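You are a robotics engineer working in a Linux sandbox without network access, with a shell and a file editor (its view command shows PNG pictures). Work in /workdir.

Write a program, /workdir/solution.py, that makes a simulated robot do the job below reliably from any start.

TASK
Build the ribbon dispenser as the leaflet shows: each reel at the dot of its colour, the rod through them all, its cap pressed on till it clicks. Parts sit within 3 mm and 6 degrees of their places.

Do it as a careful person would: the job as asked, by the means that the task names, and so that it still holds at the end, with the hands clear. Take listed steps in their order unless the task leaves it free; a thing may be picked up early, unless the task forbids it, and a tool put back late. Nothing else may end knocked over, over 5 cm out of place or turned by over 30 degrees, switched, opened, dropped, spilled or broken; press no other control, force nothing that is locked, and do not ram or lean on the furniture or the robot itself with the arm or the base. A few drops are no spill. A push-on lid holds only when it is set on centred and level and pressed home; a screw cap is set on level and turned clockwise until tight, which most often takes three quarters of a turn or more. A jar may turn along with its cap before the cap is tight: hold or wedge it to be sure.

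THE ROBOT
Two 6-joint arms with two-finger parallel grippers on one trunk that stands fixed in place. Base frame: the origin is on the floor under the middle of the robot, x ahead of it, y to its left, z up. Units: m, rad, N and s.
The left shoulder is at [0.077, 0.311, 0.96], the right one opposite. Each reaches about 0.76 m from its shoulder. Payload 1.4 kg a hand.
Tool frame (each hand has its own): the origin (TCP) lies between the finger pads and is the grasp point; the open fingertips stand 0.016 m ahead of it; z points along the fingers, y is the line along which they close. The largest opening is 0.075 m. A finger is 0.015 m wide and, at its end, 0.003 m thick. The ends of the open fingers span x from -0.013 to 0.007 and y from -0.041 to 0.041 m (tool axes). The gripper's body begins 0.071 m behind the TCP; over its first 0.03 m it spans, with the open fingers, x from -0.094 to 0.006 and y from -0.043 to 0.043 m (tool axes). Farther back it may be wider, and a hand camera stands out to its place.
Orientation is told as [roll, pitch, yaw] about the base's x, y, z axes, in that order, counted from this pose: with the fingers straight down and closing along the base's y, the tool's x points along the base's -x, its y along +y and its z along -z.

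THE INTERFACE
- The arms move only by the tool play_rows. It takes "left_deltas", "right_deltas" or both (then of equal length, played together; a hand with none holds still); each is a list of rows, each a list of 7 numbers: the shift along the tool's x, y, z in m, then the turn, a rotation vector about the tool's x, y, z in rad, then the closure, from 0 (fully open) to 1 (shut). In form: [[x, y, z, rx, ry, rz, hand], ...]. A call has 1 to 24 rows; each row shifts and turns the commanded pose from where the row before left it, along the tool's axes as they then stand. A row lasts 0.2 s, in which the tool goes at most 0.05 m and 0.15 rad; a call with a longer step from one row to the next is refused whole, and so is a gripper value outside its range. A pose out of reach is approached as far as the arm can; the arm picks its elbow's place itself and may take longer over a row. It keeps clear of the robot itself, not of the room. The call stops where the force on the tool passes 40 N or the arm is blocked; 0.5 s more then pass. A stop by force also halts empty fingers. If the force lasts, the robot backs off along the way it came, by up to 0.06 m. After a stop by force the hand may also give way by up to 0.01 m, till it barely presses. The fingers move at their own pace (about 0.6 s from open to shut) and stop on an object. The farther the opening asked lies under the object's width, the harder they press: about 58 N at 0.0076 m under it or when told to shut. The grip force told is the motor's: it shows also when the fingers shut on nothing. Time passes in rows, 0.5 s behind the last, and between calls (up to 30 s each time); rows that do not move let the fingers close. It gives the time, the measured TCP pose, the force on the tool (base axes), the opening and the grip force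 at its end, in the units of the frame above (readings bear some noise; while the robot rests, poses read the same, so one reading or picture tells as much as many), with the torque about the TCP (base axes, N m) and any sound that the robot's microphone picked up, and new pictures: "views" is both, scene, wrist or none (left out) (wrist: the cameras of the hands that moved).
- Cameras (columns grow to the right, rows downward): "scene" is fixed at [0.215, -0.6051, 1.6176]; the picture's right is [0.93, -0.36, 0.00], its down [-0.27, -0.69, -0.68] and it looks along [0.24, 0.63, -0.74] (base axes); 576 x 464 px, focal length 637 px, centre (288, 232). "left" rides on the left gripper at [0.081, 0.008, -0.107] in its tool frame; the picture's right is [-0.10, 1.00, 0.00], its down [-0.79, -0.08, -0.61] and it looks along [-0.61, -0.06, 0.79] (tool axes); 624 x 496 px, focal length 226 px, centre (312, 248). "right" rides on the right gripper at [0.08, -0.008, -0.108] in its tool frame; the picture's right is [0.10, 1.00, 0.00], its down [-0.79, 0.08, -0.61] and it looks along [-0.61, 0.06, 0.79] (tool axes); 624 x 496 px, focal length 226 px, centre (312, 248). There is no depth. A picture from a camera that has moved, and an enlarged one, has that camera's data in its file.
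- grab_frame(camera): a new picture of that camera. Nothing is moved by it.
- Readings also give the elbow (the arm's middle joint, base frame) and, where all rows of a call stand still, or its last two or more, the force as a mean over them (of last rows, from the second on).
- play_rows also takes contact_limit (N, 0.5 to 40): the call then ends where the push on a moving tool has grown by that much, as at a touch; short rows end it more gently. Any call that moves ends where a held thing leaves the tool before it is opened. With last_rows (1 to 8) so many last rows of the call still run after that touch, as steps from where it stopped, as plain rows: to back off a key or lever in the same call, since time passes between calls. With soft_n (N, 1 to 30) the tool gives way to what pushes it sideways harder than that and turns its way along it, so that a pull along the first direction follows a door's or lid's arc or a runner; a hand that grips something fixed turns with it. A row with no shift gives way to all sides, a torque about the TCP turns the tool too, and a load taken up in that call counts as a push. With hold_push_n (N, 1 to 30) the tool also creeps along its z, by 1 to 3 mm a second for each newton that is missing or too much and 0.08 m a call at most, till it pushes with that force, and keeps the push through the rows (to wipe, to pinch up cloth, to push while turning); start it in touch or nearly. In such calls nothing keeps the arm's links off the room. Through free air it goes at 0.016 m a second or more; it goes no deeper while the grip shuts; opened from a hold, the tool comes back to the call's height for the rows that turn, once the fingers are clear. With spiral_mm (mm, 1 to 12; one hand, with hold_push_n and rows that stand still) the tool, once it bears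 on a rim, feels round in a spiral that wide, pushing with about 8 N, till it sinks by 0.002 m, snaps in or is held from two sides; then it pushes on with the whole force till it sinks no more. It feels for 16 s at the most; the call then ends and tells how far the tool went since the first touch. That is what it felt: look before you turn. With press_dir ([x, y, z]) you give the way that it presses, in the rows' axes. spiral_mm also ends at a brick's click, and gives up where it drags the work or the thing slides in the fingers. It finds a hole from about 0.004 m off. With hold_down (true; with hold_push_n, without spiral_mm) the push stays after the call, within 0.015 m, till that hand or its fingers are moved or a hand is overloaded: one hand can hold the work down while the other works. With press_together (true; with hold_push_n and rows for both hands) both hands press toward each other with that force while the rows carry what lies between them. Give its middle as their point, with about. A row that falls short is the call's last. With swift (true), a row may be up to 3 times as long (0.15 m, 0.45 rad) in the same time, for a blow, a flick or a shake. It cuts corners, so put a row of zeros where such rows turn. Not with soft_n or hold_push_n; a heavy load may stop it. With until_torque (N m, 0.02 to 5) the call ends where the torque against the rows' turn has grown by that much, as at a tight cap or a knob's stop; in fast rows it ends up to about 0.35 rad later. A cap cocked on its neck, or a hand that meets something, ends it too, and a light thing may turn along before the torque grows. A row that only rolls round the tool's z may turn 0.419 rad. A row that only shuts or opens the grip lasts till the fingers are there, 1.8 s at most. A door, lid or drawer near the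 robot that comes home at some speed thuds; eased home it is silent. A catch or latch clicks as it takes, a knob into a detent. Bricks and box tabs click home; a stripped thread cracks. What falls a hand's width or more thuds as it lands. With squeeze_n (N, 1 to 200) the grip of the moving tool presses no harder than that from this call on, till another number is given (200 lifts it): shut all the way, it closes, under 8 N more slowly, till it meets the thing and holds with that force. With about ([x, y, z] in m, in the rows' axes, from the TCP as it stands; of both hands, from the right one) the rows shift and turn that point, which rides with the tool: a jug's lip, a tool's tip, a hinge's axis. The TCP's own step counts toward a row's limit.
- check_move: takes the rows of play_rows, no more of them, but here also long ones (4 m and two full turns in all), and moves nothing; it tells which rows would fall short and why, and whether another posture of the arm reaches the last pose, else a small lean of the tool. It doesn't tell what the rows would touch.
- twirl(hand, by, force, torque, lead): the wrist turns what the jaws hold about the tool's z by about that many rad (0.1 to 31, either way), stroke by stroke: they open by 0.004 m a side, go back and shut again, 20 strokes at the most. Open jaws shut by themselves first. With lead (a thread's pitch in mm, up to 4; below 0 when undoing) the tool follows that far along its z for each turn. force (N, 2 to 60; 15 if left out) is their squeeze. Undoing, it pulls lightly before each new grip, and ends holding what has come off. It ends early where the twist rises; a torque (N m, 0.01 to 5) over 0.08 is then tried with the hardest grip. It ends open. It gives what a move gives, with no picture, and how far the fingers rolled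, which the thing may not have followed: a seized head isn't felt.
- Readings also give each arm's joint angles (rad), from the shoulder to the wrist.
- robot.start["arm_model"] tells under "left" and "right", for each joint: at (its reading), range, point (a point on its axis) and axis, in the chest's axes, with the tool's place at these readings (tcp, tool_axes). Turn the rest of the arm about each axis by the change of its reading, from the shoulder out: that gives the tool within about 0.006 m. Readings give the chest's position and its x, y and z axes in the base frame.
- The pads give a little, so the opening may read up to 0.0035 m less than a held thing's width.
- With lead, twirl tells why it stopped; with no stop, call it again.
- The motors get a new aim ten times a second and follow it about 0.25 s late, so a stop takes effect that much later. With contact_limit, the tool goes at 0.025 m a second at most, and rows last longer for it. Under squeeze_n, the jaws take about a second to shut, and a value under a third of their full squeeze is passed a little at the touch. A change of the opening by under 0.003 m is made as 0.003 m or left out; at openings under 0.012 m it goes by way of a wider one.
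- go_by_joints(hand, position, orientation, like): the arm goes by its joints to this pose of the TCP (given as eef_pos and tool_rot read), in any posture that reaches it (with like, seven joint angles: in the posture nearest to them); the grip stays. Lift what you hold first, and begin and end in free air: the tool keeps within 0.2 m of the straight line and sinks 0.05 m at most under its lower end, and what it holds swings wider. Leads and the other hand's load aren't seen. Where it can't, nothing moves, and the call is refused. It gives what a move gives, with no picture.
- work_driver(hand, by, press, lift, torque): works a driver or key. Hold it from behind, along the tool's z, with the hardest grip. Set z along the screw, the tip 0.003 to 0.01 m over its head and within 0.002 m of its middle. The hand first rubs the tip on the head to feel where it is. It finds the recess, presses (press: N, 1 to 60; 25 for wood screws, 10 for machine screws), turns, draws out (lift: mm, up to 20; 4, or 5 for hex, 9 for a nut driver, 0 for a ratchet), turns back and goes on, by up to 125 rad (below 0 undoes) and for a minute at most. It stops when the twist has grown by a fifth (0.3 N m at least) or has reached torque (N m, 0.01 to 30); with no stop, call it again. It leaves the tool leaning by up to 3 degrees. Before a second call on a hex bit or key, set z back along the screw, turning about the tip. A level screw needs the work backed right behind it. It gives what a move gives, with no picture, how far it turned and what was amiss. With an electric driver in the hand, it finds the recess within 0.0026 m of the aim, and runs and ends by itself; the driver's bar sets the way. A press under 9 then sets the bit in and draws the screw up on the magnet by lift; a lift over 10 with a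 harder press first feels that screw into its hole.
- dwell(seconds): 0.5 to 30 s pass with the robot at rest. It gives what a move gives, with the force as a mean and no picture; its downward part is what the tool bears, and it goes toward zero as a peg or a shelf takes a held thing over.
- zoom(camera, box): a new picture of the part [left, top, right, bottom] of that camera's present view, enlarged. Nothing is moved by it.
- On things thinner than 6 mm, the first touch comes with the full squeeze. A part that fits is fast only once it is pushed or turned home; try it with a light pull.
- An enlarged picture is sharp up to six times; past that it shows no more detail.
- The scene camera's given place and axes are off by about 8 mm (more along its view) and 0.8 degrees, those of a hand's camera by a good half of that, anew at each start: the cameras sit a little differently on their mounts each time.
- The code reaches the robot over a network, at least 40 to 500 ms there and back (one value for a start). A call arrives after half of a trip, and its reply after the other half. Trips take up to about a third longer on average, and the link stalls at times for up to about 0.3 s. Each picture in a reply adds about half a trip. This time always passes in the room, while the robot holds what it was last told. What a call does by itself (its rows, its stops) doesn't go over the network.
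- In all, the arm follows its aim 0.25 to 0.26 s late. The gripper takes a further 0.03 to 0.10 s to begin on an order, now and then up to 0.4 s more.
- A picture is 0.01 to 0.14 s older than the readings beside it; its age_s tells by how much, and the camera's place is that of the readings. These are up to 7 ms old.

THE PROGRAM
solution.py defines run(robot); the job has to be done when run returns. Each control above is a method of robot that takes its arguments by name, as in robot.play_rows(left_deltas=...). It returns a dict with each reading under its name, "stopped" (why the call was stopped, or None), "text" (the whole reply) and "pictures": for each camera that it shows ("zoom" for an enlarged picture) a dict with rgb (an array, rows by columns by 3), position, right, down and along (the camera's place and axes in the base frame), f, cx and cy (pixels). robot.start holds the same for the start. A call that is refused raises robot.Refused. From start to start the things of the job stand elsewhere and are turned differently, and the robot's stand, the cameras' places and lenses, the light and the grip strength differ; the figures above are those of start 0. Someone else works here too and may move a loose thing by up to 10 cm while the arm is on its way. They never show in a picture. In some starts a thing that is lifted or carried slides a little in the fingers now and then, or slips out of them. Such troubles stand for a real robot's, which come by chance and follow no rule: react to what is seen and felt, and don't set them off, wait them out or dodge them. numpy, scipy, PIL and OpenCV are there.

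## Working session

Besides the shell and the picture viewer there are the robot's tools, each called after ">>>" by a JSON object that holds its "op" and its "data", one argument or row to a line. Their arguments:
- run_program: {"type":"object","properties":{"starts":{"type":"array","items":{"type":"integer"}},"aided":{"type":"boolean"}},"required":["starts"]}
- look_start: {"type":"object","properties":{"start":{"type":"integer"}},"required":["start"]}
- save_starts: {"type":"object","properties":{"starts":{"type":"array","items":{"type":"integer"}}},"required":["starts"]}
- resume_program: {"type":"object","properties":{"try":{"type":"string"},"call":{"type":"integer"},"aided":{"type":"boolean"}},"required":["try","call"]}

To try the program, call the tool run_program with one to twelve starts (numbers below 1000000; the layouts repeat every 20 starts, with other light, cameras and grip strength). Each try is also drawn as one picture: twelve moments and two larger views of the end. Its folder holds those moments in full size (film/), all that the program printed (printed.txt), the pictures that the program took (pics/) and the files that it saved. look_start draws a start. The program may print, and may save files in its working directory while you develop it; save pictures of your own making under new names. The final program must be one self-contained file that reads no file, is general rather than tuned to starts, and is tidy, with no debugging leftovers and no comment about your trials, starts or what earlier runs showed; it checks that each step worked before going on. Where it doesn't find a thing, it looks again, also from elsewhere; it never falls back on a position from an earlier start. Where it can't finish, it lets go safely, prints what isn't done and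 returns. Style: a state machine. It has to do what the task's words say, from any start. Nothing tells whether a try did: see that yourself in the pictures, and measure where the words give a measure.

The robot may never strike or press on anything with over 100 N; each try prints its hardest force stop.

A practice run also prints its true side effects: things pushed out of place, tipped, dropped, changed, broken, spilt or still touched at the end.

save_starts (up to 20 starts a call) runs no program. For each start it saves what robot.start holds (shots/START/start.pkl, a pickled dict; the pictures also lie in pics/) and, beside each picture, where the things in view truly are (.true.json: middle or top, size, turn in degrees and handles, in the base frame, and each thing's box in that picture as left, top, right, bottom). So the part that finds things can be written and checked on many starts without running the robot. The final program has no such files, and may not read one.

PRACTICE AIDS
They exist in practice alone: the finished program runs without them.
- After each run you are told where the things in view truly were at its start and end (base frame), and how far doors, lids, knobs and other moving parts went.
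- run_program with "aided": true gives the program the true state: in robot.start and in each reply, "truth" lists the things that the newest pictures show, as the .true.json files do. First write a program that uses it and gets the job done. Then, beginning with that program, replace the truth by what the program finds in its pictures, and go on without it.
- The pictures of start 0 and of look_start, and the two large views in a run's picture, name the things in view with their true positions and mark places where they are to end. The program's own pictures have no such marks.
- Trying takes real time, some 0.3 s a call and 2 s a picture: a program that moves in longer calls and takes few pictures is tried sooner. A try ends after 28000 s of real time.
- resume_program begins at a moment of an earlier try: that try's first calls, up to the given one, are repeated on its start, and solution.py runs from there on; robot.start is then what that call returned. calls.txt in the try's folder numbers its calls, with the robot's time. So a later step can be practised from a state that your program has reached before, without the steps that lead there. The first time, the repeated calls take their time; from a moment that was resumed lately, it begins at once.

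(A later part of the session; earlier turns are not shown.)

```bash
cd /workdir && cat build.sh && wc -l src/*.py
```

```text
#!/bin/bash
# build.sh [experiment file]
cd /workdir; if [ -n "$1" ]; then cat src/[a-y]_*.py devlog.py "$@" > solution.py; else cat src/*.py > solution.py; fi; python3 -c "import ast;ast.parse(open('solution.py').read())"
    85 src/a_geom.py
   115 src/b_shape.py
   127 src/c_parts.py
   330 src/d_vision.py
   329 src/e_hand.py
   294 src/f_bench.py
   106 src/g_cradle.py
   255 src/h_carry.py
   102 src/i_plates.py
   120 src/j_rod.py
   195 src/k_cap.py
   192 src/y_job.py
     4 src/z_run.py
  2254 total
```

```bash
cd /workdir && cat src/a_geom.py src/b_shape.py src/c_parts.py
```

```text
"""Builds the ribbon dispenser: cradle, end boards, dividers, reels, rod and cap."""

import collections
import contextlib
import copy
import enum
import functools
import heapq
import itertools

import cv2
import numpy as np
from scipy.linalg import block_diag
from scipy.spatial import ConvexHull
from scipy.spatial.transform import Rotation

X, Y, Z = np.eye(3)

# Kinds of edge: plain; seen only on the outline; too fine and repetitive for a wide search.
SHARP, ROUND, FINE = range(3)


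# ---------------------------------------------------------------- poses

def rotation(vector):
    return cv2.Rodrigues(np.asarray(vector, float))[0]


def rotation_vector(matrix):
    return Rotation.from_matrix(matrix).as_rotvec()


def orthonormal(matrix):
    left, _, right = np.linalg.svd(matrix)
    return left @ right


def pose(position=(0, 0, 0), axes=np.eye(3)):
    result = np.eye(4)
    result[:3, :3], result[:3, 3] = axes, position
    return result


def inverse(frame):
    return pose(-frame[:3, :3].T @ frame[:3, 3], frame[:3, :3].T)


def place(frame, points):
    return np.asarray(points) @ frame[:3, :3].T + frame[:3, 3]


def shifted(frame, shift):
    return pose(frame[:3, 3] + shift, frame[:3, :3])


def nudged(frame, step):
    """The frame shifted by step[:3] and turned about its origin by step[3:], in outer axes."""
    return pose(frame[:3, 3] + step[:3], rotation(step[3:]) @ frame[:3, :3])


def difference(frame, start):
    """The step that nudges start to frame."""
    return np.r_[frame[:3, 3] - start[:3, 3], rotation_vector(frame[:3, :3] @ start[:3, :3].T)]


def between(start, end, share):
    return nudged(start, share * difference(end, start))


def upright(x, y, z, yaw=0.0):
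    return pose((x, y, z), rotation(Z * yaw))


def heading(frame):
    """How far the frame's y axis is turned about the vertical."""
    return np.arctan2(-frame[0, 1], frame[1, 1])


def wrapped(angle):
    return (angle + np.pi) % (2 * np.pi) - np.pi


def unit(vectors):
    return vectors / (np.linalg.norm(vectors, axis=-1, keepdims=True) + 1e-12)


# ---------------------------------------------------------------- shapes

class Shape:
    """Convex solids, which hide what lies behind them, and points along the edges.

    The points inside show the shape's colour; marks are (colour, points) of other colours.
    Riders are (shape, pose) of things that move with it."""

    def __init__(self, colour, inside=()):
        self.colour, self.inside = colour, np.array(inside)
        self.marks, self.riders, self.solids, self.corners = [], [], [], []
        self.points, self.tangents = np.zeros((0, 3)), np.zeros((0, 3))
        self.sides = np.zeros((0, 2, 3))
        self.kinds = np.zeros(0, int)

    def bounds(self):
        corners = np.vstack(self.corners)
        return corners.min(0), corners.max(0)

    def riders_at(self, frame):
        return [(shape, frame @ seat) for shape, seat in self.riders]

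    def edge(self, start, end, sides, spacing=0.003, kind=SHARP):
        """An edge between two faces, given by their normals."""
        start, end = np.asarray(start, float), np.asarray(end, float)
        count = max(1, round(np.linalg.norm(end - start) / spacing))
        share = (np.arange(count)[:, None] + 0.5) / count
        self.points = np.r_[self.points, start + share * (end - start)]
        self.tangents = np.r_[self.tangents, [unit(end - start)] * count]
        self.sides = np.r_[self.sides, [sides] * count]
        self.kinds = np.r_[self.kinds, [kind] * count]

    def circle(self, centre, normal, radius, count=16):
        """The rim of a dot or a hole on a face."""
        first = unit(np.cross(normal, X if abs(normal[0]) < 0.9 else Y))
        second = np.cross(normal, first)
        for angle in np.arange(count) * 2 * np.pi / count:
            spoke = first * np.cos(angle) + second * np.sin(angle)
            point, along = centre + radius * spoke, np.cross(normal, spoke) * 1e-4
            self.edge(point - along, point + along, (normal, normal))

    def hull(self, corners):
        corners = np.asarray(corners, float)
        self.solids.append(np.unique(ConvexHull(corners).equations.round(7), axis=0))
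        self.corners.append(corners)

    def box(self, *spans):
        self.hull(list(itertools.product(*spans)))

    def prism(self, outline, low, high, spacing=0.003, kind=SHARP, solid=True):
        """A convex outline in (x, z), given anticlockwise, drawn out along y."""
        ring = np.array([(x, 0, z) for x, z in outline])
        lower, upper = ring + low * Y, ring + high * Y
        normals = unit(np.cross(upper - lower, np.roll(ring, -1, 0) - ring))
        if solid:
            self.hull(np.r_[lower, upper])
        for k in range(len(ring)):
            self.edge(lower[k - 1], lower[k], (normals[k - 1], -Y), spacing, kind)
            self.edge(upper[k - 1], upper[k], (normals[k - 1], Y), spacing, kind)
            smooth = normals[k - 1] @ normals[k] > 0.8
            self.edge(lower[k], upper[k], (normals[k - 1], normals[k]), spacing,
                      ROUND if smooth else kind)

    def lathe(self, profile, count, spacing):
        """A convex body round the y axis, given by (y, radius) pairs. Only its outline shows."""
        rings = np.array([[(x, y, z) for x, z in round_outline(radius, count)] for y, radius in profile])
        self.hull(np.vstack(rings))
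        bands = unit(np.cross(rings[1:] - rings[:-1], np.roll(rings[1:], -1, 1) - rings[1:]))
        normals = [[-Y] * count, *bands, [Y] * count]
        for k in range(count):
            for ring, before, after in zip(rings, normals, normals[1:]):
                self.edge(ring[k - 1], ring[k], (before[k - 1], after[k - 1]), spacing, ROUND)
            for lower, upper, band in zip(rings, rings[1:], bands):
                self.edge(lower[k], upper[k], (band[k - 1], band[k]), spacing, ROUND)


def lattice(*spans):
    """Points spread evenly over a box, each side given as (low, high, count)."""
    return list(itertools.product(*(np.linspace(*span) for span in spans)))


def round_outline(radius, count=24):
    angles = np.arange(count) * 2 * np.pi / count
    return radius * np.c_[np.cos(angles), np.sin(angles)]


def hidden(points, eye, bodies):
    """Which points lie behind one of the bodies, each a (shape, pose), as seen from the eye."""
    result = np.zeros(len(points), bool)
    ends = points + unit(eye - points) * 0.0012
    for shape, frame in bodies:
        back = inverse(frame)
        start = place(back, eye)
        rays = place(back, ends) - start
        for planes in shape.solids:
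            height = planes[:, :3] @ start + planes[:, 3] + 0.00005
            rate = rays @ planes[:, :3].T
            reach = -height / np.where(np.abs(rate) < 1e-12, 1e-12, rate)
            enter = np.where(rate <= -1e-12, reach, 0).max(1)
            leave = np.where(rate > -1e-12, reach, 1).min(1)
            result |= np.maximum(enter, 0) < np.minimum(leave, 1)
    return result



def gap(points, bodies):
    """The least distance from the points to the boxes round the bodies."""
    result = 1.0
    for shape, frame in bodies:
        low, high = shape.bounds
        local = place(inverse(frame), points)
        result = min(result, np.linalg.norm(local - np.clip(local, low, high), axis=1).min())
    return result

# ---------------------------------------------------------------- the parts of the kit
# Every part has its y axis along the rod and its origin on the rod's line, except the cradle,
# whose origin is under its middle. In the cradle, y points to the red end and -x to the dots.

TABLE = 0.74
REEL_COLOURS = ("red", "orange", "yellow", "green", "blue", "purple")
CRADLE_HALF_LENGTH, CRADLE_HALF_WIDTH = 0.1215, 0.042
CRADLE_FOOT = 0.002  # the rounded lower edge, which the pictures don't show
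WALL_TOP, FLOOR_TOP = 0.028, 0.012
PITCH = 0.0344
BOARD_SLOT = 0.1047
HOLE_HEIGHT = 0.0287
AXIS_HEIGHT = FLOOR_TOP + HOLE_HEIGHT
BOARD_HEIGHT, BOARD_THICKNESS = 0.066, 0.009
DIVIDER_HEIGHT, DIVIDER_THICKNESS = 0.054, 0.006
REEL_RADIUS, REEL_WIDTH = 0.0245, 0.024
ROD_HALF_LENGTH, ROD_RADIUS, ROD_REST_HEIGHT = 0.127, 0.004, 0.016
HEAD_LENGTH, HEAD_RADIUS = 0.020, 0.010
CAP_LENGTH, CAP_RADIUS = 0.020, 0.009


def bay(index):
    return (2.5 - index) * PITCH


def cradle_shape():
    shape = Shape("brown", lattice((-0.027, 0.034, 4), (-0.113, 0.113, 12), (0.008, 0.027, 2)))
    length, width, top = CRADLE_HALF_LENGTH, CRADLE_HALF_WIDTH - 0.0001, WALL_TOP - 0.0004
    inner_length, inner_width = length - 0.0117, 0.0295
    shape.prism([(-width, 0.0003), (width, 0.0003), (width, top), (-width, top)],
                -length, length, 0.004, solid=False)
    shape.box((-width, width), (-length, length), (0, FLOOR_TOP))
    for side in (-1, 1):
        shape.box((side * inner_width, side * width), (-length, length), (0, top))
        shape.box((-width, width), (side * inner_length, side * length), (0, top))
        shape.edge((side * inner_width, -inner_length, top), (side * inner_width, inner_length, top),
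                   (Z, -side * X), 0.006, FINE)
        shape.edge((-inner_width, side * inner_length, top), (inner_width, side * inner_length, top),
                   (Z, -side * Y), 0.004, FINE)
    block = [(0.0066, FLOOR_TOP), (0.031, FLOOR_TOP - 0.001), (0.031, top + 0.0003), (0.0224, top + 0.0003)]
    for y, colour in zip(map(bay, range(6)), REEL_COLOURS):
        shape.marks.append((colour, lattice((-0.0385, -0.0335, 3), (y - 0.002, y + 0.002, 2), (WALL_TOP, WALL_TOP, 1))))
        shape.circle(np.array([-0.036, y, WALL_TOP + 0.0004]), Z, 0.005)
        shape.circle(np.array([-0.0425, y, 0.015]), -X, 0.008)
        for outline in (block, [(-x, z) for x, z in block[::-1]]):
            shape.prism(outline, y - 0.0138, y + 0.0138, 0.006, FINE)
    return shape


def plate_shape(colour, height, thickness, hole, corner=0.012):
    half, bottom, top = 0.029, -HOLE_HEIGHT, height - HOLE_HEIGHT
    shape = Shape(colour, lattice((-0.023, 0.023, 4), (0, 0, 1), (bottom + 0.014, top - 0.005, 5)))
    right = [(half - 0.0012, bottom), (half, bottom + 0.0012)]
    right += [(half - corner + corner * np.cos(a), top - corner + corner * np.sin(a))
              for a in np.linspace(0, np.pi / 2, 5)]
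    shape.prism(right + [(-x, z) for x, z in right[::-1]], -thickness / 2, thickness / 2)
    for side in (-1, 1):
        shape.circle(side * Y * thickness / 2, side * Y, hole, 10)
    return shape


def reel_shape(colour):
    shape = Shape(colour, [(x, y, z) for x, z in round_outline(0.018, 10) for y in (-0.008, 0, 0.008)])
    half = REEL_WIDTH / 2
    for side in (-1, 1):
        shape.prism(round_outline(REEL_RADIUS, 32), *sorted((side * half, side * (half - 0.0012))))
        shape.circle(side * Y * half, side * Y, 0.0089)
    shape.prism(round_outline(REEL_RADIUS - 0.002, 32), -half + 0.0012, half - 0.0012, kind=ROUND)
    return shape


def rod_shape():
    """The head is at +y."""
    shape = Shape("brass", lattice((0, 0, 1), (-0.12, 0.105, 30), (0, 0, 1)))
    shape.marks.append(("black", lattice((-0.004, 0.004, 2), (0.114, 0.122, 2), (0, 0, 1))))
    end, neck = ROD_HALF_LENGTH, ROD_HALF_LENGTH - HEAD_LENGTH
    shape.lathe([(-end, 0.0015), (0.0053 - end, ROD_RADIUS), (neck, ROD_RADIUS)], 16, 0.0025)
    shape.lathe([(neck, HEAD_RADIUS), (end - 0.0016, HEAD_RADIUS), (end, HEAD_RADIUS - 0.0016)], 20, 0.0015)
    return shape


def cap_shape():
    """The opening is at +y."""
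    shape = Shape("black", lattice((-0.005, 0.005, 3), (-0.007, 0.007, 3), (-0.004, 0.004, 2)))
    end = CAP_LENGTH / 2
    shape.lathe([(-end, CAP_RADIUS - 0.002), (0.002 - end, CAP_RADIUS), (end - 0.001, CAP_RADIUS),
                 (end, CAP_RADIUS - 0.001)], 20, 0.001)
    return shape


@functools.cache
def gripper_points(opening):
    """Points on the fingers, the gripper's body and the camera, in the tool frame."""
    depths = np.linspace(0.016, -0.066, 18)
    far, thick = (np.interp(-depths, (-0.016, -0.004, 0.011, 0.04, 0.066), values) for values in (
        (-0.005, -0.016, -0.026, -0.047, -0.085), (0.003, 0.005, 0.007, 0.019, 0.030)))
    fingers = [(x, side * (opening / 2 + y), z) for z, back, width in zip(depths, far, thick)
               for x in np.linspace(back, 0.006, 4) for y in (0, width) for side in (-1, 1)]
    return np.array(fingers + lattice((-0.094, 0.008, 6), (-0.05, 0.05, 6), (-0.071, -0.11, 2))
                    + lattice((-0.08, -0.008, 3), (-0.036, 0.036, 3), (-0.14, -0.22, 3))
                    + lattice((0.06, 0.115, 4), (-0.032, 0.032, 4), (-0.088, -0.145, 3)))


def gripper_shape(opening, margin=0.002):
    """The fingers and the gripper's body in the tool frame, as a blind for the cameras."""
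    shape = Shape("black")
    for side in (-1, 1):
        sections = [(0.016 + margin, -0.008, 0.003), (-0.008, -0.022, 0.007),
                    (-0.035, -0.048, 0.019), (-0.066, -0.094, 0.030)]
        for pair in zip(sections, sections[1:]):
            shape.hull([(x, side * (opening / 2 + y), z) for z, far, thick in pair
                        for x in (far - margin, 0.007 + margin) for y in (-margin / 2, thick + margin)])
    shape.box((-0.094, 0.010), (-0.055, 0.055), (-0.062, -0.14))
    return shape


def finger_outline(opening):
    """The edges of the fingers as their own camera sees them."""
    shape = Shape("black")
    for side in (-1, 1):
        line = [(-0.0382, 0, -0.03), (-0.0158, 0, 0.004), (-0.0048, 0, 0.016), (0.0057, 0, 0.016),
                (0.0057, 0.0027, 0.016), (0.006, 0.0072, -0.0111), (0.006, 0.0193, -0.04)]
        line = [(x, side * (opening / 2 + y), z) for x, y, z in line]
        for start, end in zip(line, line[1:]):
            shape.edge(start, end, (X, X), 0.0015)
    return shape
```

```bash
cd /workdir && cat src/d_vision.py
```

```text
# ---------------------------------------------------------------- pictures

# Hue in degrees, saturation and brightness, each as (low, high), with the table taken as white.
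COLOURS = {
    "brown": ((12, 29), (0.30, 1.0), (0.0, 0.68)),
    "tan": ((28, 42), (0.30, 0.85), (0.33, 1.3)),
    "brass": ((32, 52), (0.35, 1.0), (0.15, 1.3)),
    "red": ((-15, 11), (0.35, 1.0), (0.2, 1.5)),
    "orange": ((18, 33), (0.42, 1.0), (0.5, 1.5)),
    "yellow": ((42, 64), (0.35, 1.0), (0.3, 1.5)),
    "green": ((75, 135), (0.25, 1.0), (0.15, 1.5)),
    "blue": ((200, 240), (0.25, 1.0), (0.15, 1.5)),
    "purple": ((255, 310), (0.20, 1.0), (0.15, 1.5)),
    "black": ((-60, 360), (0.0, 0.45), (0.0, 0.33)),
}
HAND_FOCAL = 226.0
DIRECTIONS = 12
OUTLINE_BLUR = 0.4  # px
MARK_MERIT = 0.1  # what a mark of the right colour adds to a match
SURE = 0.6  # the score from which a sighting is believed


def white_point(rgb):
    pixels = rgb.reshape(-1, 3)[::7].astype(np.float32) + 1
    light = pixels.mean(1)
    return np.median(pixels[light >= np.percentile(light, 60)], 0)


def picture_frame(picture):
    return pose(picture["position"], orthonormal(np.c_[picture["right"], picture["down"], picture["along"]]))


class View:
    """A picture with the best known pose of its camera. Blinds ride with the camera."""

    def __init__(self, picture, frame, white=None, blinds=()):
        self.rgb = picture["rgb"]
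        self.frame, self.blinds = frame, list(blinds)
        self.focal = picture["f"]
        self.centre = np.array([picture["cx"], picture["cy"]]) - 0.5
        self.size = np.array(self.rgb.shape[1::-1])
        self.scale = max(1.0, self.focal / HAND_FOCAL) ** 0.6
        self.white = white_point(self.rgb) if white is None else white
        self.image = cv2.GaussianBlur(self.rgb.astype(np.float32), (0, 0), 0.7) / self.white
        self.colour_maps = {}

    def register(self, seen, known):
        """Moves the camera so that a thing that it saw at one pose lies at the known one."""
        correction = known @ inverse(seen)
        self.frame = correction @ self.frame

    def project(self, points):
        local = place(inverse(self.frame), points)
        return self.centre + self.focal * local[..., :2] / np.maximum(local[..., 2:], 1e-3)

    def rays(self, pixels):
        local = np.c_[(pixels - self.centre) / self.focal, np.ones(len(pixels))]
        return local @ self.frame[:3, :3].T

    def inside(self, pixels, margin=4):
        return ((pixels > margin) & (pixels < self.size - 1 - margin)).all(-1)

    def sees(self, points, bodies=()):
        blinds = [(shape, self.frame @ frame) for shape, frame in self.blinds]
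        result = self.inside(self.project(points))
        result[result] = ~hidden(points[result], self.frame[:3, 3], [*bodies, *blinds])
        return result

    def read(self, layer, pixels, *index):
        """The values of a map at the nearest pixels."""
        spots = np.clip(np.rint(pixels), 0, self.size - 1).astype(int)
        return layer[(*index, spots[..., 1], spots[..., 0])]

    def colour(self, name):
        """How well each pixel has this colour, from 0 to 1."""
        if name not in self.colour_maps:
            hsv = cv2.cvtColor(cv2.GaussianBlur(self.image, (0, 0), 0.6) + 0.01, cv2.COLOR_RGB2HSV)
            hsv[..., 0] = (hsv[..., 0] + 30) % 360 - 30
            result = 1.0
            for k, ((low, high), soft) in enumerate(zip(COLOURS[name], (5.0, 0.12, 0.12))):
                outside = np.maximum(low - hsv[..., k], hsv[..., k] - high)
                result = result * np.clip(1 - outside / soft, 0, 1)
            self.colour_maps[name] = result
        return self.colour_maps[name]

    def edges(self):
        """For each direction, how clear an edge crosses it near each pixel, from 0 to 1."""
        image = np.sqrt(cv2.GaussianBlur(self.image, (0, 0), 0.6 * self.scale))
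        across, down = (cv2.Sobel(image, -1, *order) * self.scale / 8 for order in ((1, 0), (0, 1)))
        layers = []
        for angle in np.arange(DIRECTIONS) * np.pi / DIRECTIONS:
            normal = np.linalg.norm(across * np.cos(angle) + down * np.sin(angle), axis=2)
            along = np.linalg.norm(down * np.cos(angle) - across * np.sin(angle), axis=2)
            strength = np.maximum(normal - along, 0).astype(np.float32)
            layers.append(cv2.GaussianBlur(strength / (strength + 0.03), (0, 0), 0.7 * self.scale))
        return np.array(layers)

    def edge_strength(self, pixels, normals):
        turn = np.arctan2(normals[..., 1], normals[..., 0]) / np.pi * DIRECTIONS
        return self.read(self.edges, pixels, np.rint(turn).astype(int) % DIRECTIONS)

    def nearest_edges(self, pixels, normals, radius):
        """How far along each normal the picture has an edge, and how strong it is."""
        steps = np.arange(-radius - 1.5, radius + 1.51, 0.5)
        profile = 0
        for aside in (-self.scale, 0, self.scale):
            spots = (pixels + aside * normals[:, ::-1] * (1, -1))[:, None] + normals[:, None] * steps[:, None]
            profile = profile + cv2.remap(self.image, spots.astype(np.float32), None, cv2.INTER_CUBIC,
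                                          borderMode=cv2.BORDER_REPLICATE) / 3
        slope = np.linalg.norm(profile[:, 2:] - profile[:, :-2], axis=2)
        before, middle, after, steps = slope[:, :-2], slope[:, 1:-1], slope[:, 2:], steps[2:-2]
        merit = np.minimum(middle, 0.2) * np.exp(-(steps / radius) ** 2)
        merit *= (middle >= before) & (middle > after)
        best = np.arange(len(pixels)), merit.argmax(1)
        bend = np.minimum(before[best] - 2 * middle[best] + after[best], -1e-6)
        offsets = steps[best[1]] + np.clip(0.25 * (before[best] - after[best]) / bend, -0.5, 0.5)
        return offsets, middle[best] * (merit[best] > 0)


# ---------------------------------------------------------------- fitting shapes to pictures

def facing(shape, frame, points, view):
    """Which edge points face the camera, and which of these lie on the outline."""
    towards = unit(view.frame[:3, 3] - points) @ frame[:3, :3]
    front = (shape.sides * towards[..., None, :]).sum(-1)
    outline = (front[..., 0] > 0) != (front[..., 1] > 0)
    return np.where(shape.kinds == ROUND, outline, front.max(-1) > 0.02), outline


def edge_normals(shape, frame, points, view):
    """The pixels of the edge points, and the edges' outward normals in the picture."""
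    pixels = view.project(points)
    along = unit(view.project(points + shape.tangents @ frame[:3, :3].T * 1e-4) - pixels)
    normals = along[..., ::-1] * (1, -1)
    outward = view.project(points + shape.sides.sum(1) @ frame[:3, :3].T * 1e-4) - pixels
    return pixels, normals * np.where((normals * outward).sum(-1, keepdims=True) < 0, -1, 1)


def visible_edges(shape, frame, view, others, fine=True):
    """Points, pixels, normals and outline flags of the edges that the view should show."""
    points = place(frame, shape.points)
    shown, outline = facing(shape, frame, points, view)
    shown &= fine | (shape.kinds != FINE)
    shown[shown] = view.sees(points[shown], [(shape, frame), *shape.riders_at(frame), *others])
    pixels, normals = edge_normals(shape, frame, points, view)
    return points[shown], pixels[shown], normals[shown], (outline & (shape.kinds != FINE))[shown]


def pixel_rates(view, frame, points, normals):
    """How the pixels move along their normals when the frame is nudged."""
    local = place(inverse(view.frame), points)
    slope = np.c_[normals, -(normals * local[:, :2]).sum(1) / local[:, 2]] * view.focal / local[:, 2:]
    slope = slope @ view.frame[:3, :3].T
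    return np.c_[slope, np.cross(points - frame[:3, 3], slope)]


def stiffness(frame, spread):
    """The weight of a guess with this spread of shifts and turns along its own axes."""
    axes = np.kron(np.eye(2), frame[:3, :3])
    return axes @ np.diag(np.asarray(spread, float) ** -2) @ axes.T


Sighting = collections.namedtuple("Sighting", "frame score count weight")


def refine(shape, frame, guess, spread, views, others, radii):
    """Pulls the shape's edges onto those of the pictures, within ever smaller radii.

    Blur makes an outline look a little wider or narrower; that is fitted as a seventh unknown."""
    prior = block_diag(stiffness(guess, spread), OUTLINE_BLUR ** -2)
    for radius in radii:
        rows = []
        for view in views:
            points, pixels, normals, outline = visible_edges(shape, frame, view, others, radius < 2.6)
            if len(points):
                offsets, strengths = view.nearest_edges(pixels, normals, radius * view.scale)
                weights = np.clip(strengths / 0.1, 0, 1) * (strengths > 0.02) * min(0.5, 60 / len(points))
                rates = pixel_rates(view, frame, points, normals)
                rows.append(np.c_[rates / view.scale, outline, offsets / view.scale, weights])
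        if not rows:
            return Sighting(frame, 0.0, 0, prior[:6, :6])
        rows = np.vstack(rows)
        rates, offsets, weights = rows[:, :7], rows[:, 7], rows[:, 8]
        step, drift = np.zeros(7), np.r_[difference(frame, guess), 0]
        for _ in range(5):
            trust = weights / (1 + ((offsets - rates @ step) / (0.3 * radius)) ** 2) / (0.3 * radius) ** 2
            weight = rates.T @ (rates * trust[:, None]) + prior
            step = np.linalg.solve(weight, rates.T @ (trust * offsets) - prior @ drift)
        frame = nudged(frame, step[:6])
    hits = (np.abs(offsets - rates @ step) < 0.8) & (weights > 0)
    return Sighting(frame, hits.mean() * colour_share(shape, frame, views, others), len(hits),
                    np.linalg.inv(np.linalg.inv(weight)[:6, :6]))


def colour_share(shape, frame, views, others):
    """How well the shape shows its colours, where three quarters count as all and a few points tell little."""
    result, others = 1.0, [*shape.riders_at(frame), *others]
    for spots in ([(shape.colour, shape.inside)] if len(shape.inside) else [], shape.marks):
        values = [1.0] * 3
        for view, (colour, points) in itertools.product(views, spots):
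            points = place(frame, points)
            values += list(view.read(view.colour(colour), view.project(points[view.sees(points, others)])))
        result *= min(1.0, np.mean(values) / 0.75)
    return result


def likely_shifts(shape, frame, view, others, reach, count=3):
    """The poses, within reach (m) across the view, at which the outline matches best."""
    points, pixels, normals, outline = visible_edges(shape, frame, view, others, False)
    if len(points) < 8:
        return []
    every = slice(None, None, max(1, len(points) // 150))
    points, pixels, normals, outline = points[every], pixels[every], normals[every], outline[every]
    span = reach * view.focal / np.median(place(inverse(view.frame), points)[:, 2])
    stride = max(view.scale, span / 30)
    steps = np.arange(-np.ceil(span / stride), np.ceil(span / stride) + 1) * stride
    shifts = np.stack(np.meshgrid(steps, steps), -1)
    spots = pixels + shifts[:, :, None]
    merit = view.edge_strength(spots, normals).mean(-1)
    if outline.any():
        colour, step = view.colour(shape.colour), normals[outline] * 2 * view.scale
        merit += 0.4 * view.read(colour, spots[:, :, outline] - step).mean(-1)
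        merit -= 0.15 * view.read(colour, spots[:, :, outline] + 1.5 * step).mean(-1)
    for name, mark in shape.marks:
        mark = place(frame, mark)
        merit += MARK_MERIT * view.read(view.colour(name), view.project(mark) + shifts[:, :, None]).mean(-1)
    merit = merit.astype(np.float32)
    peaks = np.argwhere(merit >= cv2.dilate(merit, np.ones((5, 5), np.uint8)))
    peaks = sorted(map(tuple, peaks), key=lambda peak: -merit[peak])[:count]
    return [(points, shifts[peak]) for peak in peaks if merit[peak] > 0.75 * merit.max()]


def locate(shape, guess, spread, views, others=(), reach=0.0):
    """Finds the shape near the guess. The first view is searched as far as reach (m)."""
    starts = [guess]
    for points, shift in likely_shifts(shape, guess, views[0], others, reach) if reach else []:
        rates = np.vstack([pixel_rates(views[0], guess, points, np.tile(axis, (len(points), 1)))
                           for axis in np.eye(2)]) / np.sqrt(len(points))
        wanted = np.repeat(shift, len(points)) / np.sqrt(len(points))
        starts.append(nudged(guess, np.linalg.solve(rates.T @ rates + stiffness(guess, spread) * 4,
                                                    rates.T @ wanted)))
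    tries = [refine(shape, start, guess, spread, views[:1], others, (5, 4, 3, 2.5, 2)) for start in starts]
    best = max(tries, key=lambda sighting: sighting.score * min(1.0, sighting.count / 30))
    return refine(shape, best.frame, guess, spread, views, others, (3, 2, 1.5, 1.5, 1.2))



def table_matches(shape, rests, view, others):
    """Poses on the table at which the shape matches the view, best first.

    Each of the rests is a way for the shape to lie at x = y = 0."""
    colour = view.colour(shape.colour)
    step = max(0.003, np.ptp(shape.inside, axis=0).min() / 4)
    grid = np.mgrid[0.15:0.85:step, -0.55:0.55:step, 0:1].reshape(3, -1).T
    middle = shape.inside.mean(0)
    grid = grid + place(rests[0], middle) * Z
    grid = grid[view.read(colour, view.project(grid)) > 0.5]
    grid = grid[view.sees(grid, others)]
    tiles = grid[:, 0] // 0.05 * 100 + grid[:, 1] // 0.05
    matches = []
    for tile, rest in itertools.product(np.unique(tiles), rests):
        shifts = (grid[tiles == tile] - place(rest, middle)) * (1, 1, 0)
        pixels = view.project(shifts[:, None] + place(rest, shape.inside))
        cover = (view.read(colour, pixels) * view.inside(pixels)).mean(1)
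        shifts, cover = shifts[cover > 0.5], cover[cover > 0.5]
        if len(shifts):
            frame = shifted(rest, shifts[0])
            points = place(frame, shape.points)
            chosen = np.flatnonzero(facing(shape, frame, points, view)[1] & (shape.kinds != FINE))
            chosen = chosen[::max(1, len(chosen) // 50)]
            normals = edge_normals(shape, frame, points, view)[1][chosen]
            pixels = view.project(points[chosen] + (shifts - shifts[0])[:, None])
            merit = cover + view.edge_strength(pixels, normals).mean(1)
            merit -= view.read(colour, pixels + 3 * view.scale * normals).mean(1)
            for name, mark in shape.marks:
                pixels = view.project(shifts[:, None] + place(rest, mark))
                merit += MARK_MERIT * view.read(view.colour(name), pixels).mean(1)
            matches.append((merit.max(), shifted(rest, shifts[merit.argmax()])))
    return [frame for _, frame in sorted(matches, key=lambda match: -match[0])]


def search(shape, rests, spread, view, others, tries=8):
    """Sightings of things of this shape on the table, the likeliest first."""
    found, tried = [], []
    for guess in table_matches(shape, rests, view, others):
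        if len(tried) == tries:
            break
        if view.sees(place(guess, shape.inside), [(shape, frame) for frame in found]).mean() < 0.5 or any(
                np.abs(difference(guess, old) / (0.01, 0.01, 0.01, 0.3, 0.3, 0.3)).max() < 1 for old in tried):
            continue
        tried.append(guess)
        sighting = locate(shape, guess, spread, [view], others, reach=0.006)
        if sighting.score > SURE and sighting.count > 15:
            found.append(sighting.frame)
            yield sighting


def levelled(frame, rest):
    """The frame as it would be if it rested exactly like this."""
    return pose((*frame[:2, 3], rest[2, 3]), rotation(np.cross(frame[:3, :3] @ rest[2, :3], Z)) @ frame[:3, :3])


def corroborate(shape, rest, spread, first, views, others):
    """What all the views that show the place make of a sighting. Its count is that of the views that agree."""
    guess = levelled(first.frame, rest)
    sightings = [locate(shape, guess, spread, [view], others, 0.01) for view in views
                 if view.sees(place(guess, shape.inside), others).mean() > 0.7]
    sure = [sighting for sighting in sightings if sighting.score > SURE]
    if not sure:
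        return Sighting(guess, 0.0, 0, None)
    frame = nudged(guess, np.median([difference(sighting.frame, guess) for sighting in sure], 0))
    errors = [difference(sighting.frame, frame) for sighting in sightings]
    scores = np.array([sighting.score * (error @ stiffness(frame, spread) @ error < 4)
                       for sighting, error in zip(sightings, errors)])
    return Sighting(levelled(frame, rest), scores.mean(), np.sum(scores > SURE), None)


def best_apart(shape, candidates, others, least):
    """The best of the corroborated sightings, as bodies that overlap neither each other nor the others.

    Against a thing of the same colour edges are easily mistaken, so a sighting there must be clearer."""
    chosen, alike = [], [body for body in others if body[0].colour == shape.colour]
    for found in sorted(candidates, key=lambda found: -found.score * min(found.count, 3)):
        points = place(found.frame, shape.inside)
        clear = found.count > 1 and found.score > least + 0.13 * (gap(points, alike) < 0.01)
        if clear and gap(points, others) > 0.002 and gap(points, chosen) > 0.008:
            chosen.append((shape, found.frame))
    return chosen
```

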